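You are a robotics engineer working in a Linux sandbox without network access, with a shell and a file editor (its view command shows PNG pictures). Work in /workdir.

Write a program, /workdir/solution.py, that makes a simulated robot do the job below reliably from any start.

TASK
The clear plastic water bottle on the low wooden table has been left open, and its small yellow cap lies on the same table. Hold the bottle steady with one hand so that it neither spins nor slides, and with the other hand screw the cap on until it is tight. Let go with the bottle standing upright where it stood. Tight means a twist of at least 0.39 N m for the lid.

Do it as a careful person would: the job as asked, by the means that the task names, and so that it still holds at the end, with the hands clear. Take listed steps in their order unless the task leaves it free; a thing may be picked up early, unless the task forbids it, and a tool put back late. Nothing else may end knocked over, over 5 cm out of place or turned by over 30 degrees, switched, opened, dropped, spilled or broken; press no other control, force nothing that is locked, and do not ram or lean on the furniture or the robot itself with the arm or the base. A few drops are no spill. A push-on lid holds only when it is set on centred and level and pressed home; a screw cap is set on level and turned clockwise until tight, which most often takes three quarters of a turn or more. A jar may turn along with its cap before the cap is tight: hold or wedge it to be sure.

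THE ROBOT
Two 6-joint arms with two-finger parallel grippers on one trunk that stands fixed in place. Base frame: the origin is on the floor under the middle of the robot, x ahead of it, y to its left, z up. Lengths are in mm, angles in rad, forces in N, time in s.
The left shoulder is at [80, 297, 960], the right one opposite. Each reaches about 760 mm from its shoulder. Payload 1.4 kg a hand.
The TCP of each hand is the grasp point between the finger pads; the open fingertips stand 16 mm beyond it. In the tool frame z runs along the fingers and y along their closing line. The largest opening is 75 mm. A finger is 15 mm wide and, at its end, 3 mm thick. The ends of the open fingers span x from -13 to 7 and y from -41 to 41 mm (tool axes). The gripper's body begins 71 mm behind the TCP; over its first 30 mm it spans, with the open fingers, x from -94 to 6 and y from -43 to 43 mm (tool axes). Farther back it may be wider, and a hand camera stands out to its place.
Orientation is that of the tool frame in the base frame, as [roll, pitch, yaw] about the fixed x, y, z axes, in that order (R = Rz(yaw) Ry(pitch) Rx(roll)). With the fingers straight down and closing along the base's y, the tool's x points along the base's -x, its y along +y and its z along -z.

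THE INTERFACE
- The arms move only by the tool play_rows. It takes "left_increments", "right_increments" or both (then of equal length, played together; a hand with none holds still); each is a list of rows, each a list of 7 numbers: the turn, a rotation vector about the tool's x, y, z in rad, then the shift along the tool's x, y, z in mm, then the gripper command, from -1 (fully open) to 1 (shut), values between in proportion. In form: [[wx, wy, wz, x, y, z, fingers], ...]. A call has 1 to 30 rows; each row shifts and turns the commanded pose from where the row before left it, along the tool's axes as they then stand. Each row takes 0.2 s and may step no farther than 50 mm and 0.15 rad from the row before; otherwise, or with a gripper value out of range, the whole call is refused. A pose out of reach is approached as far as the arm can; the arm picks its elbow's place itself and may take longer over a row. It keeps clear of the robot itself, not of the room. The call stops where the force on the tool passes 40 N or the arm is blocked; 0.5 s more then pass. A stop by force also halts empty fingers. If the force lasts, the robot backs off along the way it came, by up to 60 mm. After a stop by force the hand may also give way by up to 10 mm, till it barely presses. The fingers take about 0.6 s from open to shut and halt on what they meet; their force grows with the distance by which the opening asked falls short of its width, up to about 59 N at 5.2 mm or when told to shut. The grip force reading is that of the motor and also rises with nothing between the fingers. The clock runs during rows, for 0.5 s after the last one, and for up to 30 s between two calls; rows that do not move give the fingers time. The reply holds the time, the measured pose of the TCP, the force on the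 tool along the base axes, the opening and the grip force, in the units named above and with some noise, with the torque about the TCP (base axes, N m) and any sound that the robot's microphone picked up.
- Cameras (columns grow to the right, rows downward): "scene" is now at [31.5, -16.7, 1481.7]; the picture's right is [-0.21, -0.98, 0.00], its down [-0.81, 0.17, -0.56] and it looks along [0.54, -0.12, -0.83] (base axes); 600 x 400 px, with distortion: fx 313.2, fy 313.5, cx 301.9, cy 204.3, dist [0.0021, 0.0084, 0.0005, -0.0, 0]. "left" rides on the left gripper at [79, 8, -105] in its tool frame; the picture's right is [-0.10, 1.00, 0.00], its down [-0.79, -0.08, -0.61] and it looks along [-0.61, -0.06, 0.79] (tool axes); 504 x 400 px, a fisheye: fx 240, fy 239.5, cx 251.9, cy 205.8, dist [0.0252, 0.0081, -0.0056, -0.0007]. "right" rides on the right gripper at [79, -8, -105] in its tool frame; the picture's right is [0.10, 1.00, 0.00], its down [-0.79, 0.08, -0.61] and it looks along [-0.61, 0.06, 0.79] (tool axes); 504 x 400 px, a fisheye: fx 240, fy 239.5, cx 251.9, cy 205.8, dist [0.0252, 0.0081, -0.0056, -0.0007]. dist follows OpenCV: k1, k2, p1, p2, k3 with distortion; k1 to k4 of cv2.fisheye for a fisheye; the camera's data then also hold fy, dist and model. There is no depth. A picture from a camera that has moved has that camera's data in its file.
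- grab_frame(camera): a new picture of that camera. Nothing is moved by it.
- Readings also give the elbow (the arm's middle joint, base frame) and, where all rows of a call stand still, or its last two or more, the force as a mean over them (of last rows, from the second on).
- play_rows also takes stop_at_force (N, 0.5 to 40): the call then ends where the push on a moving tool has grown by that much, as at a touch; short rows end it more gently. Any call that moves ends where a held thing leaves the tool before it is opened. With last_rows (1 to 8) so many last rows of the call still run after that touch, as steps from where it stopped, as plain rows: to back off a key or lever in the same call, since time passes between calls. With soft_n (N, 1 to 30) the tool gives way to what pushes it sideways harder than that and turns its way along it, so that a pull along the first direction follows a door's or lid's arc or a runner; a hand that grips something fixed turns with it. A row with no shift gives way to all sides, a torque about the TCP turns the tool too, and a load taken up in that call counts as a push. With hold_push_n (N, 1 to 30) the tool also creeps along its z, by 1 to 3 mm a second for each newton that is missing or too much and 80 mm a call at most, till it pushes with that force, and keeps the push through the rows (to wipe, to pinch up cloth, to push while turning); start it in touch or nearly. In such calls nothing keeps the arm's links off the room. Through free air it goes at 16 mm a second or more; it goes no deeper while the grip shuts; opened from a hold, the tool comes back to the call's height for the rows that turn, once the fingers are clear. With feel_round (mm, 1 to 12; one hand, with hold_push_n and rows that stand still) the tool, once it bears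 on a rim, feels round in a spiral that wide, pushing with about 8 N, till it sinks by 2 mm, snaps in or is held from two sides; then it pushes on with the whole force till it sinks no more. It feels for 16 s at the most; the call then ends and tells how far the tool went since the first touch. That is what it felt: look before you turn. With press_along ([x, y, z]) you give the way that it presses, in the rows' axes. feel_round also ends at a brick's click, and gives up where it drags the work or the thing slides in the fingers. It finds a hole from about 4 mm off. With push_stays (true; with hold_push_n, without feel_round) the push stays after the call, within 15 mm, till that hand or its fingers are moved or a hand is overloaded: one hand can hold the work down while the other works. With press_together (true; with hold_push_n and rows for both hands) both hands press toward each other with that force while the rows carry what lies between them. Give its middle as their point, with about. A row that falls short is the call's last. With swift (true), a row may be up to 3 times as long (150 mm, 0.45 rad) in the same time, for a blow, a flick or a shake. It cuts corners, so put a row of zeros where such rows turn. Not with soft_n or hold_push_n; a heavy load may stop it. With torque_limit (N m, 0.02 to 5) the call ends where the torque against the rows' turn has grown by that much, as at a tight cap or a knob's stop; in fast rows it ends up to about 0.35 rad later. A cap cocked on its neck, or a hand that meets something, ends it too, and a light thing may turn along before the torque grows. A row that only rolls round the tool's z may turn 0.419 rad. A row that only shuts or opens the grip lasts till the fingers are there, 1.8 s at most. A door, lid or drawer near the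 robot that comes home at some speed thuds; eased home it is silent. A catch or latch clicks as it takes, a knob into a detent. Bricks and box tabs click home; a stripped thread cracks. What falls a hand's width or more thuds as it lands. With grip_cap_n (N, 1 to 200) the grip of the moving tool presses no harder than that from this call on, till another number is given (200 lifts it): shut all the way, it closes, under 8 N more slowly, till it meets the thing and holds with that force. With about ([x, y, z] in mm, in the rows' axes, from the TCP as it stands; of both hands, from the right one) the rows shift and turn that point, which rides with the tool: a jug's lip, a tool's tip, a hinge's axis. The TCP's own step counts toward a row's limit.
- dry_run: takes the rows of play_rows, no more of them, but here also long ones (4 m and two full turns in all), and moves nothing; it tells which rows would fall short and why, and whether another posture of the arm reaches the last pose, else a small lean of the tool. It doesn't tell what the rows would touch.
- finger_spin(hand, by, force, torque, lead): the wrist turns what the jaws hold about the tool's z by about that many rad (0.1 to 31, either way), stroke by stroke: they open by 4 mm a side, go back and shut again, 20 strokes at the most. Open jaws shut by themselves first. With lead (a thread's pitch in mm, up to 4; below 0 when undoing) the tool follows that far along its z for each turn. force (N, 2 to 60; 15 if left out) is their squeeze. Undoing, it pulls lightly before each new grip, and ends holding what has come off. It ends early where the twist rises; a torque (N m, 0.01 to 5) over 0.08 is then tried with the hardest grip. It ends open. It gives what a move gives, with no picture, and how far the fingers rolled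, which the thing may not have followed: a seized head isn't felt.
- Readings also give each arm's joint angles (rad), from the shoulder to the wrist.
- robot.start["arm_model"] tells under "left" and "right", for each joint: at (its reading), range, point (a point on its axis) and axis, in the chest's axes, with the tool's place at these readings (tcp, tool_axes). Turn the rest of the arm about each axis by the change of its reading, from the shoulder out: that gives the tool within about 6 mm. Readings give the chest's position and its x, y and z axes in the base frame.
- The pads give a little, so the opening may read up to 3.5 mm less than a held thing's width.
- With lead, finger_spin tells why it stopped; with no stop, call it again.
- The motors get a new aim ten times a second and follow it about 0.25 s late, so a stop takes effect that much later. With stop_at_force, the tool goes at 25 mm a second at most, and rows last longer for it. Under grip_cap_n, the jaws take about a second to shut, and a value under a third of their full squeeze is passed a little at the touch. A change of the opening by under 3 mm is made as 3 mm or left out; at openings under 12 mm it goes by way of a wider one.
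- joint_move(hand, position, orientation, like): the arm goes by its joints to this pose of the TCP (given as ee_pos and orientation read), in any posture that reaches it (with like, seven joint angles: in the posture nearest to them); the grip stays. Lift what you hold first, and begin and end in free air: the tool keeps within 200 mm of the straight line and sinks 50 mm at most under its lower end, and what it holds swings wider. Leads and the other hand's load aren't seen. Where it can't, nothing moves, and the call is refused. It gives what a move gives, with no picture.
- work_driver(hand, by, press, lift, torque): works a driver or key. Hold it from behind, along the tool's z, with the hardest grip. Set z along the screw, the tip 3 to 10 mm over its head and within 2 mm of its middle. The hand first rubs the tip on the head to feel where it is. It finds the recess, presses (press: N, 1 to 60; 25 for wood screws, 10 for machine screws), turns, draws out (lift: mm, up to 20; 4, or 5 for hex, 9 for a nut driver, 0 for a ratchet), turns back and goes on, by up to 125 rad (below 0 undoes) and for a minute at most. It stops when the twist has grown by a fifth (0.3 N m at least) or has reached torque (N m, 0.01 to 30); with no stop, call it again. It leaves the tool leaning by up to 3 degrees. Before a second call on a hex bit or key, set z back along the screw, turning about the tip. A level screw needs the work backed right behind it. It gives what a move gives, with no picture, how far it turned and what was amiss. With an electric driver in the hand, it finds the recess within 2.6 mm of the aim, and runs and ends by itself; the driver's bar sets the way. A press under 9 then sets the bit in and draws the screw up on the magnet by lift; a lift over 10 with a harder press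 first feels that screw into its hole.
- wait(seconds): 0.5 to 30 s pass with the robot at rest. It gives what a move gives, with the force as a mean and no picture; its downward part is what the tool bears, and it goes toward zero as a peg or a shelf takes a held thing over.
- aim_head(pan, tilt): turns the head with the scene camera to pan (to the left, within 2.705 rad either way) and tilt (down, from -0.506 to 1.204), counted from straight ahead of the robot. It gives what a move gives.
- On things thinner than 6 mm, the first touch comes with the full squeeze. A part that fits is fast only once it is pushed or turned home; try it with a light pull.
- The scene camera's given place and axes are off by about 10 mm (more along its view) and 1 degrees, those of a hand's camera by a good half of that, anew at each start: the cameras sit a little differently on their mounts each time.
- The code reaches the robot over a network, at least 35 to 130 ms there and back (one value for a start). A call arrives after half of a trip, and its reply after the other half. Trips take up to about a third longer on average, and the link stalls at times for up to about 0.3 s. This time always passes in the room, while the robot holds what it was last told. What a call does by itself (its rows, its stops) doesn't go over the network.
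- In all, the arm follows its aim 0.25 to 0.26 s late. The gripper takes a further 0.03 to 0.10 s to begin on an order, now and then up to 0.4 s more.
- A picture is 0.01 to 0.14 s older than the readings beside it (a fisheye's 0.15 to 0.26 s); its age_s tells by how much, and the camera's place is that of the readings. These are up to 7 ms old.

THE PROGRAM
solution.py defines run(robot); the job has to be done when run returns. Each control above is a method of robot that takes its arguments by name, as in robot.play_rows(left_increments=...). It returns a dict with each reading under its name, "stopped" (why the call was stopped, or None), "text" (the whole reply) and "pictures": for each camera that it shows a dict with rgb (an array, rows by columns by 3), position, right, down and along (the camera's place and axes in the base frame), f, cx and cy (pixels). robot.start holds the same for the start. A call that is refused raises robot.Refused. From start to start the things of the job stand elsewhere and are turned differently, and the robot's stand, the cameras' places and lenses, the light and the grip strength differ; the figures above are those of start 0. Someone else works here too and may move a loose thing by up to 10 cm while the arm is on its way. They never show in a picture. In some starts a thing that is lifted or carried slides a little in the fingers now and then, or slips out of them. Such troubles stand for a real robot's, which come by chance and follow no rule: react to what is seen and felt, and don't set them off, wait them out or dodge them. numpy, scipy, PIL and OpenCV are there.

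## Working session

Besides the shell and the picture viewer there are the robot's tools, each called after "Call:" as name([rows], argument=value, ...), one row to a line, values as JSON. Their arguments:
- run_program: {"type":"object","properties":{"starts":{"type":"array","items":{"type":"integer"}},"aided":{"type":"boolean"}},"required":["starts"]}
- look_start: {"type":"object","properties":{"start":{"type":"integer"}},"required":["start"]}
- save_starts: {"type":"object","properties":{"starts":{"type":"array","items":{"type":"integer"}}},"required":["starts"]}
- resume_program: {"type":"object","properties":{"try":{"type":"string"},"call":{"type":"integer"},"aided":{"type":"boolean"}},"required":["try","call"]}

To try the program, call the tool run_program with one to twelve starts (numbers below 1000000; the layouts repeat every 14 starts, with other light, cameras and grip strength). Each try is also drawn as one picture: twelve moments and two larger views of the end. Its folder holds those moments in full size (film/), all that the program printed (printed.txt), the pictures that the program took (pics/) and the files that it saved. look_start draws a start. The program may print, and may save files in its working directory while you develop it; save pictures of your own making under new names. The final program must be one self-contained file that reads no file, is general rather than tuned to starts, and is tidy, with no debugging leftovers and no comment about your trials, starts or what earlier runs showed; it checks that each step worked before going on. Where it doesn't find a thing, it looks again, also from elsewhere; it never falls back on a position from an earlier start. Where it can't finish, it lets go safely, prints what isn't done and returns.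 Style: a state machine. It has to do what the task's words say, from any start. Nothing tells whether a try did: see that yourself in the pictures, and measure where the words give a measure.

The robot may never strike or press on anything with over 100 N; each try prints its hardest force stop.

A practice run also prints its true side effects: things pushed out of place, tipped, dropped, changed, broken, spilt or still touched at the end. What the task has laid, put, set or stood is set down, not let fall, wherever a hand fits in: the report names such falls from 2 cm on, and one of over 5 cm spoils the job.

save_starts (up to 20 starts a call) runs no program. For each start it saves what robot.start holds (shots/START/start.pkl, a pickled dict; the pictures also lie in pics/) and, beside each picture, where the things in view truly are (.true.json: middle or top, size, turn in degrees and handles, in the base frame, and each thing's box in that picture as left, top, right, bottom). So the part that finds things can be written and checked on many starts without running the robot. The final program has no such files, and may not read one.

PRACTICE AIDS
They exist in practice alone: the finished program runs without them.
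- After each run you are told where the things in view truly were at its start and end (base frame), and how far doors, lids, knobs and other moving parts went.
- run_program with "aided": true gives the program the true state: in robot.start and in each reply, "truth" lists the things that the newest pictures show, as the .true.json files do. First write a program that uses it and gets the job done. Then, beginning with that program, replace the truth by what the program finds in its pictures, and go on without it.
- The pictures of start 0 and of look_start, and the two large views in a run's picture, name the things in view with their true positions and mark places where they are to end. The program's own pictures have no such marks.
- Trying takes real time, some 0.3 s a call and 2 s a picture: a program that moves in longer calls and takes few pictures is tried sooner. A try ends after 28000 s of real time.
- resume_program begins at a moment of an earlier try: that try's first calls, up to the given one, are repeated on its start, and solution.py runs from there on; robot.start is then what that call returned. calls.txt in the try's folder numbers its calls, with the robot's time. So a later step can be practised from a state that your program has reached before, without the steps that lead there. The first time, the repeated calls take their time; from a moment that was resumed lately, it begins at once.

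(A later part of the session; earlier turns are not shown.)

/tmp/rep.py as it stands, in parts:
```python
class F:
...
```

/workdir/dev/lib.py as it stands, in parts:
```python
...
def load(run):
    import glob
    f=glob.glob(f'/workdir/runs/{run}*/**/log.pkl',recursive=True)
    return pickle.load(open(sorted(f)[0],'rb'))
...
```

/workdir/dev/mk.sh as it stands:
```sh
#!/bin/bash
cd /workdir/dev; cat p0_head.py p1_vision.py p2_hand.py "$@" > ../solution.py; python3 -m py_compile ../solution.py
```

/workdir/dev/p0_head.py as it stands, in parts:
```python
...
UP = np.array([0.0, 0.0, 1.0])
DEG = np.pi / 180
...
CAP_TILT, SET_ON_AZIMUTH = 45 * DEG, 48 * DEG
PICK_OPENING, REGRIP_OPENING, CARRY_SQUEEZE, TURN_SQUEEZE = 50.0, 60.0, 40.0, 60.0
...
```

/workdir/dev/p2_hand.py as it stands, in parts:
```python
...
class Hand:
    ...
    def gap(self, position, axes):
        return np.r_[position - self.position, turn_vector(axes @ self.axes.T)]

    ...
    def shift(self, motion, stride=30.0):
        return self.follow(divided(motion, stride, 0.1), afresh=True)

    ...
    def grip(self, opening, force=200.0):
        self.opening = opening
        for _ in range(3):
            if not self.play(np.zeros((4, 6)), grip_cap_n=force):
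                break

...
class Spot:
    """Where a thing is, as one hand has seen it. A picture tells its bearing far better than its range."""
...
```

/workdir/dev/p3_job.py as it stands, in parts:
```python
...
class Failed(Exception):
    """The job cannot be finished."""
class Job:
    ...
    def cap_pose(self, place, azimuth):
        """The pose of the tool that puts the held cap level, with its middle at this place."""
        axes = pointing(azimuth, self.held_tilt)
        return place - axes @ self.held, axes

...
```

```bash
cd /workdir; ls; cat /tmp/s.py; echo; cat /tmp/e.py; echo; cat /tmp/m.py; echo; cat /tmp/v.py; python3 /tmp/s.py 020
```

```text
__pycache__
dev
pics
runs
shots
solution.py
start0
import sys,pickle,glob,numpy as np
np.set_printoptions(precision=0,suppress=True,linewidth=250)
for f in sorted(glob.glob(f'/workdir/runs/{sys.argv[1]}*/ev.pkl')):
    EV=pickle.load(open(f,'rb')); looks=[(tag,x[2]) for tag,nl,nc,k,x in EV if k=='look']
    B=[(t,np.array(x['water bottle'][0]),x['water bottle'][1],x['water bottle'][2]) for t,x in looks if 'water bottle' in x]
    s=f.split('/')[-2]; last=B[0]
    for b in B:
        if np.linalg.norm((b[1]-last[1])[:2])>2.3 or abs((b[2]-last[2]+180)%360-180)>2: s+=f' {b[0][:6]}{(b[1]-B[0][1])[:2]}{b[2]-B[0][2]:.0f}'; last=b
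    s+=f' tilt{max(b[3] for b in B):.0f}'
    K=[(t,np.array(x['lid'][0])) for t,x in looks if 'lid' in x and t in('survey','locate_bottle','hold_bottle','locate_cap','take_cap')]
    if K and max(np.linalg.norm(k[1]-K[0][1]) for k in K)>3: s+=' CAPMOVED'
    rel=[(x['lid'][1]-x['water bottle'][1]) for t,x in looks if t in('set_on','regrip','check_home') and 'lid' in x and 'water bottle' in x and x['lid'][0][2]<665]
    s+=f' turned{-np.degrees(np.unwrap(np.radians(rel)))[-1]+rel[0]:.0f}' if rel else ''
    E=[(t,x) for t,nl,nc,k,x in EV if k=='END']
    s+=f" tw{E[-1][1]['twist']} gap{[round(x,1) for t,nl,nc,k,x in EV if k=='gap_over_collar' and t in('set_on','check_home')]} stroke{E[-1][1]['stroke']}"
    H=[x['held'] for t,x in E if t in('take_cap','aim_cap') and x['held'] is not None]
    if len(H)>1: s+=' dheld'+str(np.round(H[1]-H[0],1).tolist())
    s+=' settle>3:'+str([round(x,1) for t,nl,nc,k,x in EV if k=='settle' and x>3])
    s+=' '+' '.join(sorted({w[:60] for t,nl,nc,k,x in EV if k=='odd' for w in x}))
    print(s)

import sys,pickle,glob,numpy as np
np.set_printoptions(precision=1,suppress=True,linewidth=250)
def f(x):
    if isinstance(x,(float,np.floating)): return f'{x:.2f}'
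    if isinstance(x,np.ndarray): return str(x) if x.size>1 else f'{x.ravel()[0]:.2f}'
    if isinstance(x,(tuple,list)): return '('+' '.join(f(y) for y in x).replace('.00','')+')'
    if isinstance(x,dict): return ' '.join(f'{k}={f(v)}' for k,v in x.items() if v is not None)
    return str(x)
EV=pickle.load(open(glob.glob(f'/workdir/runs/{sys.argv[1]}/ev.pkl')[0],'rb'))
tags=sys.argv[2].split(',') if len(sys.argv)>2 else None
line=''
for tag,nl,nc,kind,x in EV:
    if tags and tag not in tags: continue
    if kind=='dry' and 'fall short' not in x: continue
    if kind in('look','END'): print(line); line=f'{tag} L{nl-1} c{nc} '
    line+=f' {kind}:{f(x)}'
print(line)

import sys,pickle,glob,numpy as np,collections
np.set_printoptions(precision=1,suppress=True,linewidth=250)
D=collections.defaultdict(list)
for f in sorted(glob.glob(f'/workdir/runs/{sys.argv[1]}*/ev.pkl')):
    for tag,nl,nc,kind,x in pickle.load(open(f,'rb')):
        if kind=='miss': D[tag].append(x)
for k,v in D.items():
    v=np.array(v); n=np.linalg.norm(v,axis=1); print(k,len(v),'mean',v.mean(0),'sd',v.std(0),'med/90/max',np.percentile(n,[50,90,100]))

import sys; sys.path.insert(0,'/workdir/dev')
from lib import *
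L=load(sys.argv[1])
print([ (i,l['tag']) for i,l in enumerate(L)])
idx=eval(sys.argv[2])
if len(sys.argv)>3:
    sheet([cv2.resize((255*(L[i]['view']['rgb'][95:245,165:345]/255.)**.7).astype('uint8'),None,fx=2.8,fy=2.8,interpolation=cv2.INTER_CUBIC) for i in idx],3)
else: sheet([L[i]['view']['rgb'] for i in idx],3)
020_start2005 let_go[-2.  5.]-1 tilt3 turned266 tw0.66 gap[5.7, 2.7] stroke[66. 25.] dheld[-1.0, 0.0, -1.0] settle>3:[6.3, 6.2, 5.4] 
020_start2007 regrip[2. 2.]0 tilt2 turned261 tw0.65 gap[5.8, 2.9] stroke[80. 20.] dheld[-0.5, -0.0, -0.5] settle>3:[] 
020_start2011 locate[3. 1.]0 regrip[4. 4.]0 let_go[ 5. -2.]-1 tilt3 turned261 tw0.57 gap[14.2, 5.4, 2.9] stroke[80. 30.] dheld[-0.8, -0.0, -0.8] settle>3:[3.2] 
020_start2016 regrip[3. 2.]2 let_go[ 3. -1.]3 tilt2 turned263 tw0.64 gap[5.7, 2.6] stroke[80. 25.] dheld[-0.9, 0.0, -0.9] settle>3:[] 
020_start3015 regrip[3. 2.]2 let_go[ 4. -1.]2 tilt2 turned263 tw0.61 gap[5.7, 3.0] stroke[80. 20.] dheld[-1.1, -0.0, -1.1] settle>3:[] 
020_start3022 set_on[-3. -2.]1 regrip[-2.  2.]2 let_go[-1. -3.]1 tilt2 turned262 tw0.59 gap[6.0, 2.0] stroke[80. 45.] dheld[-0.7, 0.0, -0.7] settle>3:[] 
```

```bash
cd /workdir; python3 /tmp/m.py 020; python3 /tmp/e.py 020_start2005 regrip,turn_cap | cut -c1-420; ls runs/020_start2005; cat runs/020_start2005/printed.txt
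```

```text
locate_bottle 6 mean [-0.3  0.2 -0.8] sd [1.1 0.3 0.6] med/90/max [0.9 2.4 2.9]
hold_bottle 30 mean [ 0.1  0.2 -0.3] sd [1.2 0.9 0.9] med/90/max [1.6 2.6 3.6]
locate_cap 6 mean [0.3 0.1 0. ] sd [0.6 1.3 1. ] med/90/max [1.7 2.3 2.3]
take_cap 48 mean [-1.1 -0.4 -1.2] sd [1.8 1.4 2. ] med/90/max [2.2 5.5 9.5]
find_neck 12 mean [-1.3 -1.1 -0.9] sd [0.8 0.7 0.8] med/90/max [2.3 3.  3.1]
turn_cap 36 mean [-0.1  1.1  1.1] sd [1.1 1.2 0.9] med/90/max [1.6 3.9 5.7]
regrip 36 mean [ 0.8  0.6 -0.2] sd [1.5 1.4 2.4] med/90/max [2.1 4.3 9.1]
let_go 24 mean [-0.9 -0.5 -3. ] sd [1.1 1.2 2.5] med/90/max [3.5 7.  8.3]
set_on 1 mean [-1.4 -0.4 -6. ] sd [0. 0. 0.] med/90/max [6.2 6.2 6.2]
 miss:[ 0.2 -0.5  0.8] tq:(38 0.11 -0.07) tq:(27 0.08 -0.07)
turn_cap L15 c57  END:held=[ 3.   0.  12.5] tilt=45.00 turned=21 twist=-0.01 stroke=[66. 25.] neck=[500.3 173.  641.5]
regrip L16 c60  look:(right [496.6 167.7 666.6] water bottle=((491 176 557) 158 1) lid=((492 175 663) -177 1)) seek:([508.4 173.5 639.2] 0.92) update:(True [503.5 171.1 641. ]) gap_over_collar:5.58 miss:[2.  1.6 2.6]
regrip L17 c62  look:(right [499.1 167.6 669. ] water bottle=((491 176 557) 158 1) lid=((492 175 663) -177 1)) seek:([502.  177.7 638.2] 0.85) update:(True [500.5 174.  639.7]) gap_over_collar:5.60 settle:1.49
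regrip L17 c65  END:held=[ 2.4  0.  12.4] tilt=45.00 turned=21 twist=-0.01 stroke=[66. 25.] neck=[500.3 173.  641.5] miss:[-2.3  0.5  0.6] tq:(53 0.08 -0.07) tq:(40 0.12 -0.09) tq:(27 0.12 -0.10)
turn_cap L17 c68  END:held=[ 2.4  0.  12.4] tilt=45.00 turned=60 twist=0.02 stroke=[66. 25.] neck=[500.3 173.  641.5]
regrip L18 c71  look:(right [497.9 166.4 663.9] water bottle=((492 176 557) 158 1) lid=((493 173 663) 143 1)) seek:([509.3 173.  639.4] 0.96) update:(True [505.4 171.  640.7]) gap_over_collar:5.36 miss:[3.2 2.5 5.8]
regrip L19 c73  look:(right [500.2 169.  669.4] water bottle=((492 176 557) 158 1) lid=((493 173 663) 143 1)) seek:([502.5 175.  638.8] 0.88) update:(True [501.8 173.8 639.3]) gap_over_collar:5.07 settle:1.03
regrip L19 c77  END:held=[ 2.9  0.  13.5] tilt=45.00 turned=60 twist=0.02 stroke=[66. 25.] neck=[500.3 173.  641.5] miss:[-0.4 -0.8 -0.2] tq:(53 0.04 0.04) tq:(41 0.09 -0.07) tq:(27 0.11 -0.02)
turn_cap L19 c80  END:held=[ 2.9  0.  13.5] tilt=45.00 turned=100 twist=-0.01 stroke=[66. 25.] neck=[500.3 173.  641.5]
regrip L20 c83  look:(right [498.4 165.1 663. ] water bottle=((492 175 557) 157 2) lid=((493 172 663) 102 2)) seek:([507.8 170.1 640.4] 0.98) update:(True [506.6 169.7 640.7]) gap_over_collar:4.89 miss:[2.4 1.6 3. ]
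regrip L21 c85  look:(right [501.3 168.9 667.1] water bottle=((492 175 557) 157 2) lid=((493 172 662) 102 2)) seek:([503.1 174.  639.6] 0.88) update:(True [502.8 173.7 639.6]) gap_over_collar:4.02 settle:1.81
regrip L21 c88  END:held=[-1.7 -0.  12.4] tilt=45.00 turned=100 twist=-0.01 stroke=[66. 25.] neck=[500.3 173.  641.5] miss:[-0.5 -0.3  0.5] tq:(54 0.10 0.03) tq:(40 0.12 0.03) tq:(27 0.13 0.01)
turn_cap L21 c91  END:held=[-1.7 -0.  12.4] tilt=45.00 turned=139 twist=-0.02 stroke=[66. 25.] neck=[500.3 173.  641.5]
regrip L22 c94  look:(right [497.  163.6 659.8] water bottle=((492 175 557) 157 2) lid=((493 171 662) 61 2)) seek:([507.4 168.8 640.7] 1) update:(True [507.1 168.8 640.8]) gap_over_collar:4.38 miss:[ 2.3 -0.1  1.3]
regrip L23 c96  look:(right [502.6 166.8 665.4] water bottle=((492 175 557) 157 2) lid=((493 171 662) 61 2)) seek:([503.5 173.7 639.3] 0.90) update:(True [503.3 173.5 639.4]) gap_over_collar:3.53 settle:6.28
regrip L23 c101  END:held=[-1.7 -0.  12.4] tilt=45.00 turned=139 twist=-0.02 stroke=[66. 25.] neck=[500.3 173.  641.5] miss:[4.2 3.9 7. ]
regrip L24 c103  look:(right [504.6 171.1 670. ] water bottle=((492 175 557) 157 2) lid=((494 172 662) 61 2)) seek:([503.8 175.  639.5] 0.92) update:(True [503.4 174.1 639.8]) gap_over_collar:3.60 settle:2.01
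regrip L24 c109  END:held=[ 4.7  0.  13.8] tilt=45.00 turned=139 twist=-0.02 stroke=[66. 25.] neck=[500.3 173.  641.5] miss:[2.3 1.9 4.9] tq:(53 0.12 -0.02) tq:(40 0.11 -0.07) tq:(27 0.16 -0.02)
turn_cap L24 c112  END:held=[ 4.7  0.  13.8] tilt=45.00 turned=177 twist=0.01 stroke=[66. 25.] neck=[500.3 173.  641.5]
regrip L25 c115  look:(right [500.  164.8 663.8] water bottle=((492 175 557) 157 3) lid=((494 170 662) 22 3)) seek:([508.4 169.3 640.2] 0.98) update:(True [507.5 168.8 640.5]) gap_over_collar:3.54 miss:[2.  0.3 1.3]
regrip L26 c117  look:(right [501.1 166.6 662.1] water bottle=((492 175 557) 157 3) lid=((494 170 662) 22 3)) seek:([503.9 172.  640. ] 0.92) update:(True [504.2 173.2 639.6]) gap_over_collar:3.27 settle:6.17
regrip L26 c122  END:held=[ 4.7  0.  13.8] tilt=45.00 turned=177 twist=0.01 stroke=[66. 25.] neck=[500.3 173.  641.5] miss:[1.3 1.4 0.4]
regrip L27 c124  look:(right [501.1 166.2 660.8] water bottle=((493 175 557) 157 3) lid=((494 171 662) 22 3)) seek:([505.  174.8 640.4] 0.92) update:(True [504.5 173.7 640.6]) gap_over_collar:3.26 settle:5.41
regrip L27 c129  END:held=[ 4.7  0.  13.8] tilt=45.00 turned=177 twist=0.01 stroke=[66. 25.] neck=[500.3 173.  641.5] miss:[-2.3 -2.1 -2.6]
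regrip L28 c131  look:(right [499.5 165.2 661.8] water bottle=((493 175 557) 157 3) lid=((494 171 662) 22 3)) seek:([503.3 174.6 640. ] 0.92) update:(True [503.4 174.2 640.2]) gap_over_collar:3.40 settle:1.51
regrip L28 c136  END:held=[ 5.   0.  14.3] tilt=45.00 turned=177 twist=0.01 stroke=[66. 25.] neck=[500.3 173.  641.5] miss:[ 0.3 -0.4  1.3] tq:(53 0.10 -0.02) tq:(40 0.11 -0.08) tq:(27 0.13 -0.07)
turn_cap L28 c139  END:held=[ 5.   0.  14.3] tilt=45.00 turned=217 twist=0.02 stroke=[66. 25.] neck=[500.3 173.  641.5]
regrip L29 c142  look:(right [498.7 163.4 661.6] water bottle=((492 175 557) 157 3) lid=((494 170 661) -18 3)) seek:([506.9 168.  641.4] 1) update:(True [507.5 168.4 641.1]) gap_over_collar:3.18 miss:[ 1.  -0.8  2.2]
regrip L30 c144  look:(right [502.  167.2 666.2] water bottle=((492 175 557) 157 3) lid=((494 170 661) -18 3)) seek:([503.9 171.5 639.5] 0.88) update:(True [504.2 172.7 639.2]) gap_over_collar:2.83 settle:1.91
regrip L30 c146  END:held=[-0.2  0.  10.8] tilt=45.00 turned=217 twist=0.02 stroke=[66. 25.] neck=[500.3 173.  641.5] miss:[-0.1 -0.1 -0. ] tq:(54 0.05 0.07) tq:(41 0.34 -0.15) tq:(29 0.62 -0.53)
turn_cap L30 c149  END:held=[-0.2  0.  10.8] tilt=45.00 turned=254 twist=0.49 stroke=[66. 25.] neck=[500.3 173.  641.5]
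regrip L31 c152  look:(right [498.  165.1 657.3] water bottle=((492 175 557) 157 3) lid=((494 170 661) -56 3)) seek:([506.3 169.2 641.6] 0.92) update:(True [506.8 169.3 641.4]) gap_over_collar:2.98 miss:[3.9 2.6 5.7]
regrip L32 c154  look:(right [501.8 165.6 662.1] water bottle=((492 175 557) 157 3) lid=((494 170 661) -56 3)) seek:([503.9 172.2 639.7] 0.81) update:(True [504.1 172.6 639.5]) gap_over_collar:2.56 settle:1.44
regrip L32 c158  END:held=[ 4.9 -0.  12.8] tilt=45.00 turned=254 twist=0.49 stroke=[66. 25.] neck=[500.3 173.  641.5] tq:(64 0.66 -0.47) tq:(61 0.70 -0.53) tq:(58 0.86 -0.62)
turn_cap L32 c161  END:held=[ 4.9 -0.  12.8] tilt=45.00 turned=262 twist=0.66 stroke=[66. 25.] neck=[500.3 173.  641.5]
calls.pkl
calls.txt
ev.pkl
film
film.png
log.pkl
pics
printed.txt
solution.py
Done: the cap is tight, at about 0.66 N m, and the bottle stands free.
.. S T T T T regrip T regrip regrip T T turn_cap check_home let_go
```

```bash
cd /workdir; ls shots | tr '\n' ' '; ls shots/0 shots/0/pics; python3 - <<'E'
import json,glob
for s in range(14):
    out={}
    for f in glob.glob(f'/workdir/shots/{s}/pics/*.true.json'):
        d=json.load(open(f)); d=d if isinstance(d,list) else d.get('things',d)
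        for t in d:
            if t['name'] in('lid','water bottle'): out[t['name']]=t['centre']
    print(s,out)
E
cat /tmp/rep.py; cat dev/lib.py | head -40
```

```text
0 1 10 11 12 13 14 15 16 17 18 19 2 3 4 5 6 7 8 9 shots/0:
pics
start.pkl

shots/0/pics:
000_left.json
000_left.png
000_left.true.json
000_right.json
000_right.png
000_right.true.json
000_scene.json
000_scene.png
000_scene.true.json
0 {'water bottle': [477.0, 97.0, 556.0], 'lid': [490.0, -70.0, 456.0]}
1 {'water bottle': [430.0, 140.0, 556.0], 'lid': [440.0, -20.0, 456.0]}
2 {'water bottle': [413.0, 29.0, 556.0], 'lid': [390.0, -70.0, 456.0]}
3 {'water bottle': [491.0, 176.0, 556.0], 'lid': [490.0, -70.0, 456.0]}
4 {'water bottle': [495.0, -17.0, 556.0], 'lid': [490.0, -120.0, 456.0]}
5 {'water bottle': [450.0, 32.0, 556.0], 'lid': [490.0, -70.0, 456.0]}
6 {'water bottle': [512.0, 77.0, 556.0], 'lid': [490.0, -20.0, 456.0]}
7 {'water bottle': [451.0, 23.0, 556.0], 'lid': [440.0, -120.0, 456.0]}
8 {'water bottle': [457.0, 117.0, 556.0], 'lid': [440.0, -70.0, 456.0]}
9 {'water bottle': [483.0, 121.0, 556.0], 'lid': [490.0, -120.0, 456.0]}
10 {'water bottle': [466.0, 29.0, 556.0], 'lid': [440.0, -70.0, 456.0]}
11 {'water bottle': [466.0, -34.0, 556.0], 'lid': [490.0, -120.0, 456.0]}
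12 {'water bottle': [447.0, 155.0, 556.0], 'lid': [440.0, -70.0, 456.0]}
13 {'water bottle': [450.0, 70.0, 556.0], 'lid': [440.0, -120.0, 456.0]}
class F:
    def __init__(s,n): s.n='/workdir/dev/'+n; s.s=open(s.n).read()
    def __enter__(s): return s
    def __exit__(s,t,*a):
        if t is None: open(s.n,'w').write(s.s)
    def __call__(s,a,b):
        assert s.s.count(a)==1,(a,s.s.count(a)); s.s=s.s.replace(a,b)
    def between(s,a,b,new):
        i=s.s.index(a); j=s.s.index(b,i); s.s=s.s[:i]+new+s.s[j:]
import numpy as np, cv2, json, pickle
from scipy.spatial.transform import Rotation as Rot
def unit(v):
    v=np.asarray(v,float); return v/np.linalg.norm(v,axis=-1,keepdims=True)
class Cam:
    def __init__(s,p):
        s.p=np.array(p['position'],float)
        R=np.array([p['right'],p['down'],p['along']],float).T
        u,_,vt=np.linalg.svd(R); s.R=u@vt
        s.f=np.array([p['f'],p.get('fy',p['f'])]); s.c=np.array([p['cx'],p['cy']])
        s.k=np.array(p.get('dist',[0]*5),float); s.fish=p.get('model')=='fisheye'
        s.rgb=p.get('rgb')
    def proj_c(s,q):
        q=np.asarray(q,float)
        if s.fish:
            r=np.hypot(q[...,0],q[...,1])+1e-12; t=np.arctan2(r,q[...,2]); k=s.k
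            td=t*(1+k[0]*t**2+k[1]*t**4+k[2]*t**6+k[3]*t**8)
            return q[...,:2]*(td/r)[...,None]*s.f+s.c
        x=q[...,:2]/q[...,2:]; r2=(x**2).sum(-1,keepdims=True); k=s.k
        return x*(1+k[0]*r2+k[1]*r2**2+k[4]*r2**3)*s.f+s.c
    def proj(s,P): return s.proj_c((np.asarray(P,float)-s.p)@s.R)
    def ray_c(s,uv):
        x=(np.asarray(uv,float)-s.c)/s.f; k=s.k
        if s.fish:
            td=np.linalg.norm(x,axis=-1)+1e-12; t=td.copy()
            for _ in range(8): t=td/(1+k[0]*t**2+k[1]*t**4+k[2]*t**6+k[3]*t**8)
            return np.concatenate([x*(np.sin(t)/td)[...,None],np.cos(t)[...,None]],-1)
        y=x.copy()
        for _ in range(8):
            r2=(y**2).sum(-1,keepdims=True); y=x/(1+k[0]*r2+k[1]*r2**2+k[4]*r2**3)
        return unit(np.concatenate([y,np.ones_like(y[...,:1])],-1))
    def ray(s,uv): return s.ray_c(uv)@s.R.T
def fk(m,q):
    R=np.eye(3); t=np.zeros(3); pts=[]
    for a,p,ax,qq in zip(m['at'],m['point'],m['axis'],q):
        p=np.array(p); pts.append(R@p+t)
        if np.linalg.norm(ax)<.5: continue
        Ri=Rot.from_rotvec(unit(ax)*(qq-a)).as_matrix()
        t=R@(p-Ri@p)+t; R=R@Ri
    return R@np.array(m['tcp'])+t+[0,0,960], R@np.array(m['tool_axes']).T, np.array(pts)+[0,0,960]
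```

```bash
cd /workdir/dev; cat > faults.py <<'E'


# ---- development only: injected faults, by layout
LAY={0:(477,97,490,-70),1:(430,140,440,-20),2:(413,29,390,-70),3:(491,176,490,-70),4:(495,-17,490,-120),5:(450,32,490,-70),6:(512,77,490,-20),7:(451,23,440,-120),8:(457,117,440,-70),9:(483,121,490,-120),10:(466,29,440,-70),11:(466,-34,490,-120),12:(447,155,440,-70),13:(450,70,440,-120)}
FAULT=[None]; DONE=set()
def once(name):
    if FAULT[0] and FAULT[0][0]==name and name not in DONE:
        DONE.add(name); print('FAULT',FAULT[0]); return True
    return False
def wrap(name,before):
    f=getattr(Job,name)
    def g(self,*a,**k):
        out=before(self,*a,**k)
        return f(self,*a,**k) if out is None else out[0]
    g.__name__=name; setattr(Job,name,g)
def f_retrace(self,path):
    if self.right.opening==0 and once('drop'):
        for i,pose in enumerate(reversed(path)):
            self.right.shift(self.right.gap(*pose),stride=15.0)
            if i==FAULT[0][1]: self.right.grip(40.0); self.right.grip(0.0,CARRY_SQUEEZE)
        return (None,)
wrap('retrace',f_retrace)
def f_take(self):
    if once('cap'): self.cap.position=self.cap.position+FAULT[0][1]; self.home=self.home+FAULT[0][1]
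wrap('take_cap',f_take)
def f_hold(self):
    if once('bottle'): self.bottle.position=self.bottle.position+FAULT[0][1]
wrap('hold_bottle',f_hold)
_upd=Spot.update; NUP=[0]
def upd(self,*a,**k):
    out=_upd(self,*a,**k)
    if TAG[0]=='hold_bottle':
        NUP[0]+=1
        if NUP[0]==3 and once('bottle_late'): self.position=self.position+FAULT[0][1]
    return out
Spot.update=upd
wrap('measure_held',lambda self,v:(False,) if once('putback') else None)
wrap('pick_azimuth',lambda self:(None,) if once('room') else None)
def f_aim(self):
    if once('fail_aim'): raise Failed('faked')
    if once('drop_aim'): self.right.grip(40.0); self.right.grip(0.0,CARRY_SQUEEZE)
wrap('aim_cap',f_aim)
def f_turn(self):
    if self.turned>60*DEG and once('fail_turn'): raise Failed('faked')
    if self.turned>60*DEG and once('cocked'): return (self.check_home,)
wrap('turn_cap',f_turn)
_run=run
def run(robot):
    T={t['name']:t['centre'] for t in robot.start['truth']}
    k=np.r_[T['water bottle'][:2],T['lid'][:2]]
    lay=min(LAY,key=lambda l:np.linalg.norm(k-LAY[l])); FAULT[0]=FAULTS.get(lay); DONE.clear(); NUP[0]=0
    _run(robot)
E
cat > fl.py <<'E'
FAULTS={0:('drop',1),1:('drop',2),8:('drop',3),9:('cap',[-40,70,0]),13:('bottle',[30,70,0]),7:('bottle_late',[45,25,0]),10:('putback',),5:('cocked',),6:('room',),2:('fail_aim',),4:('fail_turn',),12:('drop_aim',)}
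E
./mk.sh p3_job.py dbg.py faults.py fl.py
```

```text
(no output)
```

Call:
run_program(starts=[4200,4201,4208,4209,4213,4207,4210,4205,4206,4202,4204,4212], aided=true)

```text
start 4200: the program ran to its end; ended at 259 s after 209 calls; force stops 0; side effects: none; picture: runs/021_start4200/film.png
truly, at the start (base frame, mm): water bottle middle [477.0, 97.0, 556.0], turned -153.0 degrees; lid middle [490.0, -70.0, 456.0], turned 180.0 degrees; storage bin lid middle [772.0, -35.0, 645.0], turned 180.0 degrees; printer front door middle [461.0, -505.0, 598.0], turned to -0.0 degrees (shut 0.0, open 88.0)
truly, at the end (base frame, mm): water bottle middle [479.0, 95.0, 556.0], turned -153.0 degrees; lid middle [479.0, 95.0, 660.0], turned -55.0 degrees; storage bin lid middle [772.0, -35.0, 645.0], turned 180.0 degrees; paper bundle middle [774.0, 88.0, 566.0], turned -88.0 degrees; paper bundle middle [771.0, 88.0, 546.0], turned -90.0 degrees; paper bundle middle [770.0, 86.0, 525.0], turned -90.0 degrees; paper bundle middle [775.0, 89.0, 506.0], turned -90.0 degrees; storage bin middle [772.0, -35.0, 550.0], turned 180.0 degrees; paper bundle middle [772.0, 89.0, 485.0], turned -90.0 degrees; paper bundle middle [773.0, 87.0, 463.0], turned -89.0 degrees; paper bundle middle [773.0, -157.0, 564.0], turned -88.0 degrees
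truly, parts that move: printer front door turns from 0 (shut) to 88 (open) degrees: -0 at the start, -0 to -0 on the way, -0 at the end
FAULT ('drop', 1)
Done: the cap is tight, at about 0.61 N m, and the bottle stands free.
survey locate_bottle hold_bottle locate_cap take_cap locate_cap take_cap find_neck S S T T T T T turn_cap check_home let_go

start 4201: the program ran to its end; ended at 220 s after 174 calls; force stops 0; side effects: none; picture: runs/021_start4201/film.png
truly, at the start (base frame, mm): water bottle middle [430.0, 140.0, 556.0], turned 116.0 degrees; lid middle [440.0, -20.0, 456.0], turned -180.0 degrees; storage bin lid middle [722.0, 15.0, 645.0], turned -180.0 degrees; paper bundle middle [723.0, -105.0, 540.0], turned -89.0 degrees; printer front door middle [411.0, -455.0, 598.0], turned to -0.0 degrees (shut 0.0, open 88.0); paper bundle middle [720.0, -106.0, 515.0], turned -91.0 degrees; storage bin middle [722.0, 15.0, 550.0], turned -180.0 degrees
truly, at the end (base frame, mm): water bottle middle [430.0, 140.0, 556.0], turned 116.0 degrees; lid middle [430.0, 140.0, 660.0], turned -55.0 degrees; storage bin lid middle [722.0, 15.0, 645.0], turned -180.0 degrees; paper bundle middle [724.0, 138.0, 566.0], turned -88.0 degrees; paper bundle middle [721.0, 138.0, 546.0], turned -90.0 degrees; paper bundle middle [720.0, 137.0, 525.0], turned -90.0 degrees; paper bundle middle [725.0, 139.0, 506.0], turned -90.0 degrees; storage bin middle [722.0, 15.0, 550.0], turned -180.0 degrees; paper bundle middle [722.0, 139.0, 485.0], turned -90.0 degrees; paper bundle middle [723.0, 138.0, 463.0], turned -89.0 degrees; paper bundle middle [723.0, -106.0, 564.0], turned -88.0 degrees; paper bundle middle [723.0, -105.0, 540.0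], turned -89.0 degrees
truly, parts that move: printer front door turns from 0 (shut) to 88 (open) degrees: -0 at the start, -0 to -0 on the way, -0 at the end
FAULT ('drop', 2)
Done: the cap is tight, at about 0.66 N m, and the bottle stands free.
survey locate_bottle hold_bottle locate_cap take_cap locate_cap take_cap find_neck S T T T T T turn_cap check_home let_go

start 4208: the program ran to its end; ended at 211 s after 179 calls; force stops 0; side effects: none; picture: runs/021_start4208/film.png
truly, at the start (base frame, mm): water bottle middle [457.0, 117.0, 556.0], turned -154.0 degrees; lid middle [440.0, -70.0, 456.0], turned 180.0 degrees; storage bin lid middle [722.0, -35.0, 645.0], turned 180.0 degrees; printer front door middle [411.0, -505.0, 598.0], turned to -0.0 degrees (shut 0.0, open 88.0)
truly, at the end (base frame, mm): water bottle middle [456.0, 114.0, 556.0], turned -153.0 degrees; lid middle [456.0, 114.0, 660.0], turned -54.0 degrees; storage bin lid middle [722.0, -35.0, 645.0], turned 180.0 degrees; paper bundle middle [724.0, 88.0, 566.0], turned -88.0 degrees; paper bundle middle [721.0, 88.0, 546.0], turned -90.0 degrees; paper bundle middle [720.0, 86.0, 525.0], turned -90.0 degrees; paper bundle middle [725.0, 89.0, 506.0], turned -90.0 degrees; paper bundle middle [722.0, 89.0, 485.0], turned -90.0 degrees; storage bin middle [722.0, -35.0, 550.0], turned 180.0 degrees; paper bundle middle [723.0, 87.0, 463.0], turned -89.0 degrees; paper bundle middle [723.0, -157.0, 564.0], turned -88.0 degrees; paper bundle middle [723.0, -155.0, 540.0], turned -89.0 degrees
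truly, parts that move: printer front door turns from 0 (shut) to 88 (open) degrees: -0 at the start, -0 to -0 on the way, -0 at the end
FAULT ('drop', 3)
Done: the cap is tight, at about 0.58 N m, and the bottle stands free.
survey locate_bottle hold_bottle locate_cap take_cap locate_cap take_cap find_neck S T T T T T turn_cap check_home let_go

start 4209: the program ran to its end; ended at 219 s after 171 calls; force stops 0; side effects: none; picture: runs/021_start4209/film.png
truly, at the start (base frame, mm): water bottle middle [483.0, 121.0, 556.0], turned 49.0 degrees; lid middle [490.0, -120.0, 456.0], turned 180.0 degrees
truly, at the end (base frame, mm): water bottle middle [487.0, 118.0, 556.0], turned 47.0 degrees; lid middle [487.0, 118.0, 660.0], turned -56.0 degrees; paper bundle middle [774.0, 38.0, 566.0], turned -88.0 degrees; paper bundle middle [771.0, 38.0, 546.0], turned -90.0 degrees; storage bin lid middle [772.0, -85.0, 645.0], turned 180.0 degrees; paper bundle middle [770.0, 36.0, 525.0], turned -90.0 degrees; paper bundle middle [775.0, 39.0, 506.0], turned -90.0 degrees; paper bundle middle [772.0, 39.0, 485.0], turned -90.0 degrees; paper bundle middle [773.0, 37.0, 463.0], turned -89.0 degrees; storage bin middle [772.0, -85.0, 550.0], turned 180.0 degrees
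FAULT ('cap', [-40, 70, 0])
Done: the cap is tight, at about 0.58 N m, and the bottle stands free.
survey locate_bottle hold_bottle locate_cap take_cap locate_cap take_cap find_neck S T T T T T turn_cap check_home let_go

start 4213: the program ran to its end; ended at 214 s after 170 calls; force stops 0; side effects: none; picture: runs/021_start4213/film.png
truly, at the start (base frame, mm): water bottle middle [450.0, 70.0, 556.0], turned 69.0 degrees; lid middle [440.0, -120.0, 456.0], turned 180.0 degrees; storage bin lid middle [722.0, -85.0, 645.0], turned 180.0 degrees
truly, at the end (base frame, mm): water bottle middle [451.0, 67.0, 556.0], turned 68.0 degrees; lid middle [451.0, 67.0, 660.0], turned -57.0 degrees; storage bin lid middle [722.0, -85.0, 645.0], turned 180.0 degrees; paper bundle middle [724.0, 38.0, 566.0], turned -88.0 degrees; paper bundle middle [721.0, 38.0, 546.0], turned -90.0 degrees; paper bundle middle [720.0, 36.0, 525.0], turned -90.0 degrees; paper bundle middle [725.0, 39.0, 506.0], turned -90.0 degrees; paper bundle middle [722.0, 39.0, 485.0], turned -90.0 degrees; storage bin middle [722.0, -85.0, 550.0], turned 180.0 degrees; paper bundle middle [723.0, 37.0, 463.0], turned -89.0 degrees; paper bundle middle [723.0, -207.0, 564.0], turned -88.0 degrees
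FAULT ('bottle', [30, 70, 0])
Done: the cap is tight, at about 0.62 N m, and the bottle stands free.
survey locate_bottle hold_bottle locate_bottle hold_bottle locate_cap take_cap find_neck S T T T T T turn_cap check_home let_go

start 4207: the program ran to its end; ended at 202 s after 165 calls; force stops 0; side effects: none; picture: runs/021_start4207/film.png
truly, at the start (base frame, mm): water bottle middle [451.0, 23.0, 556.0], turned 87.0 degrees; storage bin lid middle [722.0, -85.0, 645.0], turned 180.0 degrees; paper bundle middle [724.0, 38.0, 566.0], turned -88.0 degrees; lid middle [440.0, -120.0, 456.0], turned 180.0 degrees; paper bundle middle [721.0, 38.0, 546.0], turned -90.0 degrees
truly, at the end (base frame, mm): water bottle middle [455.0, 23.0, 556.0], turned 88.0 degrees; lid middle [455.0, 23.0, 660.0], turned -54.0 degrees; storage bin lid middle [722.0, -85.0, 645.0], turned 180.0 degrees; paper bundle middle [724.0, 38.0, 566.0], turned -88.0 degrees; paper bundle middle [721.0, 38.0, 546.0], turned -90.0 degrees; paper bundle middle [720.0, 36.0, 525.0], turned -90.0 degrees; paper bundle middle [725.0, 39.0, 506.0], turned -90.0 degrees; storage bin middle [722.0, -85.0, 550.0], turned 180.0 degrees; paper bundle middle [722.0, 39.0, 485.0], turned -90.0 degrees; paper bundle middle [723.0, -207.0, 564.0], turned -88.0 degrees; paper bundle middle [723.0, 37.0, 463.0], turned -89.0 degrees; paper bundle middle [723.0, -205.0, 540.0], turned -89.0 degrees; paper bundle middle [720.0, -206.0, 515.0], turned -91.0 degrees
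FAULT ('bottle_late', [45, 25, 0])
Done: the cap is tight, at about 0.58 N m, and the bottle stands free.
survey locate_bottle hold_bottle locate_bottle hold_bottle locate_cap take_cap find_neck S T T T T turn_cap check_home let_go

start 4210: the program ran to its end; ended at 247 s after 202 calls; force stops 0; side effects: none; picture: runs/021_start4210/film.png
truly, at the start (base frame, mm): water bottle middle [466.0, 29.0, 556.0], turned -3.0 degrees; lid middle [440.0, -70.0, 456.0], turned 180.0 degrees; storage bin lid middle [722.0, -35.0, 645.0], turned 180.0 degrees; printer front door middle [411.0, -505.0, 598.0], turned to -0.0 degrees (shut 0.0, open 88.0); paper bundle middle [723.0, -157.0, 564.0], turned -88.0 degrees; printed page middle [575.0, -505.0, 655.0], its own corners [[435.0, -397.0, 655.0], [435.0, -613.0, 655.0], [714.0, -613.0, 655.0], [714.0, -397.0, 655.0]], 100% lying open; paper bundle middle [723.0, -155.0, 540.0], turned -89.0 degrees
truly, at the end (base frame, mm): water bottle middle [467.0, 28.0, 556.0], turned -3.0 degrees; lid middle [467.0, 28.0, 660.0], turned -76.0 degrees; storage bin lid middle [722.0, -35.0, 645.0], turned 180.0 degrees; paper bundle middle [724.0, 88.0, 566.0], turned -88.0 degrees; paper bundle middle [721.0, 88.0, 546.0], turned -90.0 degrees; paper bundle middle [720.0, 86.0, 525.0], turned -90.0 degrees; storage bin middle [722.0, -35.0, 550.0], turned 180.0 degrees; paper bundle middle [725.0, 89.0, 506.0], turned -90.0 degrees; paper bundle middle [723.0, -157.0, 564.0], turned -88.0 degrees; paper bundle middle [722.0, 89.0, 485.0], turned -90.0 degrees; paper bundle middle [723.0, -155.0, 540.0], turned -89.0 degrees; paper bundle middle [723.0, 87.0, 463.0], turned -89.0 degrees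; paper bundle middle [720.0, -156.0, 515.0], turned -91.0 degrees; paper bundle middle [725.0, -155.0, 490.0], turned -89.0 degrees; paper bundle middle [722.0, -154.0, 465.0], turned -89.0 degrees
truly, parts that move: printer front door turns from 0 (shut) to 88 (open) degrees: -0 at the start, -0 to -0 on the way, -0 at the end
FAULT ('putback',)
Done: the cap is tight, at about 0.56 N m, and the bottle stands free.
.. aim_cap put_cap_back locate_cap take_cap find_neck S T T T T T turn_cap check_home let_go

start 4205: the program ran to its end; ended at 260 s after 200 calls; force stops 0; side effects: none; picture: runs/021_start4205/film.png
truly, at the start (base frame, mm): water bottle middle [450.0, 32.0, 556.0], turned -91.0 degrees; printer front door middle [461.0, -505.0, 598.0], turned to -0.0 degrees (shut 0.0, open 88.0); printed page middle [625.0, -505.0, 655.0], its own corners [[485.0, -397.0, 655.0], [485.0, -613.0, 655.0], [764.0, -613.0, 655.0], [764.0, -397.0, 655.0]], 100% lying open; lid middle [490.0, -70.0, 456.0], turned 180.0 degrees; storage bin lid middle [772.0, -35.0, 645.0], turned 180.0 degrees
truly, at the end (base frame, mm): water bottle middle [454.0, 32.0, 556.0], turned -88.0 degrees; lid middle [454.0, 32.0, 660.0], turned -36.0 degrees; storage bin lid middle [772.0, -35.0, 645.0], turned 180.0 degrees; paper bundle middle [774.0, 88.0, 566.0], turned -88.0 degrees; paper bundle middle [771.0, 88.0, 546.0], turned -90.0 degrees; paper bundle middle [770.0, 86.0, 525.0], turned -90.0 degrees; storage bin middle [772.0, -35.0, 550.0], turned 180.0 degrees; paper bundle middle [775.0, 89.0, 506.0], turned -90.0 degrees; paper bundle middle [773.0, -157.0, 564.0], turned -88.0 degrees; paper bundle middle [772.0, 89.0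, 485.0], turned -90.0 degrees; paper bundle middle [773.0, -155.0, 540.0], turned -89.0 degrees
truly, parts that move: printer front door turns from 0 (shut) to 88 (open) degrees: -0 at the start, -0 to -0 on the way, -0 at the end
FAULT ('cocked',)
Done: the cap is tight, at about 0.60 N m, and the bottle stands free.
.. S T T check_home loosen_cap loosen_cap regrip T T T T turn_cap check_home let_go

start 4206: the program crashed; ended at 0 s after 0 calls; force stops 0; side effects: none; picture: runs/021_start4206/film.png
truly, at the start (base frame, mm): water bottle middle [512.0, 77.0, 556.0], turned 75.0 degrees
truly, at the end (base frame, mm): water bottle middle [512.0, 77.0, 556.0], turned 75.0 degrees
Traceback (most recent call last):
  File "solution.py", line 1247, in run
    k=np.r_[T['water bottle'][:2],T['lid'][:2]]
                                  ~^^^^^^^
KeyError: 'lid'

start 4202: the program ran to its end; ended at 96 s after 81 calls; force stops 0; side effects: none; picture: runs/021_start4202/film.png
truly, at the start (base frame, mm): water bottle middle [413.0, 29.0, 556.0], turned -168.0 degrees; storage bin lid middle [672.0, -35.0, 645.0], turned 180.0 degrees; lid middle [390.0, -70.0, 456.0], turned 180.0 degrees; paper bundle middle [670.0, 86.0, 525.0], turned -90.0 degrees; printer front door middle [361.0, -505.0, 598.0], turned to -0.0 degrees (shut 0.0, open 88.0); printed page middle [525.0, -505.0, 655.0], its own corners [[385.0, -397.0, 655.0], [385.0, -613.0, 655.0], [664.0, -613.0, 655.0], [664.0, -397.0, 655.0]], 100% lying open; paper bundle middle [675.0, 89.0, 506.0], turned -90.0 degrees; paper bundle middle [672.0, 89.0, 485.0], turned -90.0 degrees; storage bin middle [672.0, -35.0, 550.0], turned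 180.0 degrees
truly, at the end (base frame, mm): water bottle middle [413.0, 28.0, 556.0], turned -168.0 degrees; lid middle [388.0, -69.0, 456.0], turned -180.0 degrees; paper bundle middle [674.0, 88.0, 566.0], turned -88.0 degrees; storage bin lid middle [672.0, -35.0, 645.0], turned 180.0 degrees; paper bundle middle [671.0, 88.0, 546.0], turned -90.0 degrees; paper bundle middle [670.0, 86.0, 525.0], turned -90.0 degrees; paper bundle middle [675.0, 89.0, 506.0], turned -90.0 degrees; paper bundle middle [673.0, -157.0, 564.0], turned -88.0 degrees; paper bundle middle [672.0, 89.0, 485.0], turned -90.0 degrees; paper bundle middle [673.0, -155.0, 540.0], turned -89.0 degrees; storage bin middle [672.0, -35.0, 550.0], turned 180.0 degrees; paper bundle middle [673.0, 87.0, 463.0], turned -89.0 degrees; paper bundle middle [670.0, -156.0, 515.0], turned -91.0 degrees; paper bundle middle [675.0, -155.0, 490.0], turned -89.0 degrees; printer front door middle [361.0, -505.0, 598.0], turned to -0.0 degrees (shut 0.0, open 88.0)
truly, parts that move: printer front door turns from 0 (shut) to 88 (open) degrees: -0 at the start, -0 to -0 on the way, -0 at the end; printer paper tray slides from 0 (shut) to 290 (open) mm: 0 at the start, 0 to 0 on the way, 0 at the end
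FAULT ('fail_aim',)
Not done, the cap is not known to be tight on the standing bottle: faked.
.. stand_down

start 4204: the program ran to its end; ended at 136 s after 111 calls; force stops 0; side effects: none; picture: runs/021_start4204/film.png
truly, at the start (base frame, mm): water bottle middle [495.0, -17.0, 556.0], turned -12.0 degrees; lid middle [490.0, -120.0, 456.0], turned 180.0 degrees; printer front door middle [461.0, -555.0, 598.0], turned to -0.0 degrees (shut 0.0, open 88.0)
truly, at the end (base frame, mm): water bottle middle [495.0, -18.0, 556.0], turned -12.0 degrees; lid middle [495.0, -18.0, 662.0], turned 99.0 degrees; storage bin lid middle [772.0, -85.0, 645.0], turned 180.0 degrees; paper bundle middle [774.0, 38.0, 566.0], turned -88.0 degrees; paper bundle middle [771.0, 38.0, 546.0], turned -90.0 degrees; paper bundle middle [770.0, 36.0, 525.0], turned -90.0 degrees; storage bin middle [772.0, -85.0, 550.0], turned 180.0 degrees; paper bundle middle [775.0, 39.0, 506.0], turned -90.0 degrees; paper bundle middle [773.0, -207.0, 564.0], turned -88.0 degrees; paper bundle middle [772.0, 39.0, 485.0], turned -90.0 degrees; paper bundle middle [773.0, -205.0, 540.0], turned -89.0 degrees; paper bundle middle [773.0, 37.0, 463.0], turned -89.0 degrees; paper bundle middle [770.0, -206.0, 515.0], turned -91.0 degrees; paper bundle middle [775.0, -205.0, 490.0], turned -89.0 degrees
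truly, parts that move: printer front door turns from 0 (shut) to 88 (open) degrees: -0 at the start, -0 to -0 on the way, -0 at the end
FAULT ('fail_turn',)
Not done, the cap is not known to be tight on the standing bottle: faked.
.. S T T stand_down

start 4212: the program crashed; ended at 0 s after 0 calls; force stops 0; side effects: none; picture: runs/021_start4212/film.png
truly, at the start (base frame, mm): water bottle middle [447.0, 155.0, 556.0], turned -126.0 degrees
truly, at the end (base frame, mm): water bottle middle [447.0, 155.0, 556.0], turned -126.0 degrees
Traceback (most recent call last):
  File "solution.py", line 1247, in run
    k=np.r_[T['water bottle'][:2],T['lid'][:2]]
                                  ~^^^^^^^
KeyError: 'lid'
```

```bash
cd /workdir/dev; python3 /tmp/s.py 021 2>&1 | cut -c1-250; for s in 4200 4201 4208; do python3 /tmp/e.py 021_start$s locate_cap | cut -c1-300; done
sed -i "s/k=np.r_\[T\['water bottle'\]\[:2\],T\['lid'\]\[:2\]\]/k=np.r_[T['water bottle'][:2]]/; s/np.linalg.norm(k-LAY\[l\])/np.linalg.norm(k-LAY[l][:2])/" faults.py
python3 - <<'E'
import sys; sys.path.insert(0,'/tmp')
from rep import F
with F('faults.py') as r:
    r("def f_turn(self):","""def f_neck(self):
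    if once('drop_neck'):
        hand=self.right; g=hand.gap(*self.cap_pose(self.bottle.position+58*UP,SET_ON_AZIMUTH))
        hand.shift(g*FAULT[0][1],stride=15.0); hand.grip(40.0); hand.grip(0.0,CARRY_SQUEEZE)
wrap('find_neck',f_neck)
def f_turn(self):""")
E
cat > fl.py <<'E'
FAULTS={6:('room',),12:('drop_aim',),0:('drop_neck',0.5),1:('drop_neck',0.7),8:('drop_neck',0.85),9:('drop_neck',1.0),13:('drop_aim',),7:('drop_neck',0.6)}
E
./mk.sh p3_job.py dbg.py faults.py fl.py
```

```text
021_start4200 regrip[2. 2.]1 let_go[ 2. -2.]0 tilt2 CAPMOVED turned262 tw0.61 gap[14.4, 6.1, 2.6] stroke[80. 25.] dheld[3.3, -0.0, -1.4] settle>3:[3.3] 
021_start4201 regrip[ 2. -2.]0 let_go[0. 0.]0 tilt1 CAPMOVED turned262 tw0.66 gap[5.4, 2.6] stroke[80. 30.] dheld[-0.4, 0.0, -0.2] settle>3:[] heard: thud
021_start4202 tilt0 tw0.0 gap[] stroke[80. 30.] settle>3:[4.5] 
021_start4204 tilt1 turned89 tw0.02 gap[5.8] stroke[80. 20.] dheld[-1.2, -0.0, -1.2] settle>3:[] 
021_start4205 regrip[2. 2.]2 check_[4. 4.]3 let_go[4. 0.]3 tilt2 turned246 tw0.6 gap[6.3, 3.8, 3.1] stroke[80. 20.] dheld[-1.8, 0.0, -1.8] settle>3:[] 
021_start4207 aim_ca[3. 0.]0 tilt1 turned263 tw0.58 gap[5.6, 2.9] stroke[80. 20.] dheld[-0.9, -0.0, -0.9] settle>3:[] 
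021_start4208 let_go[-1. -3.]1 tilt1 CAPMOVED turned262 tw0.58 gap[5.9, 2.8] stroke[80. 30.] dheld[-0.0, -0.0, -0.8] settle>3:[] heard: thud
021_start4209 regrip[3. 2.]0 let_go[ 4. -3.]-2 tilt3 turned258 tw0.58 gap[5.0, 2.7] stroke[80. 30.] dheld[-0.8, -0.0, -0.8] settle>3:[] 
021_start4210 tilt1 CAPMOVED turned264 tw0.56 gap[5.3, 2.0] stroke[80. 20.] dheld[0.0, 0.0, 0.0] settle>3:[3.0] 
021_start4213 let_go[ 1. -3.]-1 tilt2 turned262 tw0.62 gap[6.2, 3.8] stroke[80. 25.] dheld[-1.1, -0.0, -1.1] settle>3:[] 
 miss:[ 0.6 -0.2  1.2]
locate_cap L7 c21  look:(right [460.2 -80.6 737.8] water bottle=((477 97 556) -152 0) lid=((490 -70 456) 180 0)) find_cap:[498.2 -61.2 432.2] update:(True [491.  -64.4 453.9])
locate_cap L7 c21  END:turned=0 twist=0.00 miss:[-2.1 -0.1  0.7]
locate_cap L11 c42  look:(right [458.7 -74.1 738.3] water bottle=((478 97 557) -153 0) lid=((467 -82 456) 180 0)) find_cap:[465.  -76.9 465. ] update:(True [467.1 -76.2 457.5])
locate_cap L11 c42  END:held=[ 3.   0.  13.9] tilt=45.00 turned=0 twist=0.00
 miss:[-0.2 -0.9 -0.7]
locate_cap L7 c19  look:(right [416.2 -38.4 736.6] water bottle=((432 141 557) 116 0) lid=((440 -20 456) -180 0)) find_cap:[443.9 -21.7 448.7] update:(True [444.4 -21.4 446.8])
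locate_cap L7 c19  END:turned=0 twist=0.00 miss:[-2.8 -1.7  0.8]
locate_cap L11 c39  look:(right [413.6 -35.4 738.7] water bottle=((432 141 557) 116 0) lid=((396 -38 456) 180 0)) find_cap:[396.6 -41.7 461.3] update:(True [399.1 -40.7 448.5])
locate_cap L11 c39  END:held=[ 3.9 -0.  13.4] tilt=45.00 turned=0 twist=0.00
 miss:[ 1.   0.4 -1.2]
locate_cap L7 c19  look:(right [410.2 -85.7 730.5] water bottle=((455 116 557) -153 0) lid=((440 -70 456) 180 0)) find_cap:[441.2 -69.  453.6] update:(True [439.9 -69.6 457.6])
locate_cap L7 c19  END:turned=0 twist=0.00 miss:[-2.2 -1.2  0.2]
locate_cap L11 c39  look:(right [411.7 -83.5 731.9] water bottle=((456 116 557) -153 0) lid=((393 -89 456) 180 0)) find_cap:[399.5 -89.5 433.4] update:(True [395.  -91.6 455.4])
locate_cap L11 c39  END:held=[ 3.1  0.  14.6] tilt=45.00 turned=0 twist=0.00
```

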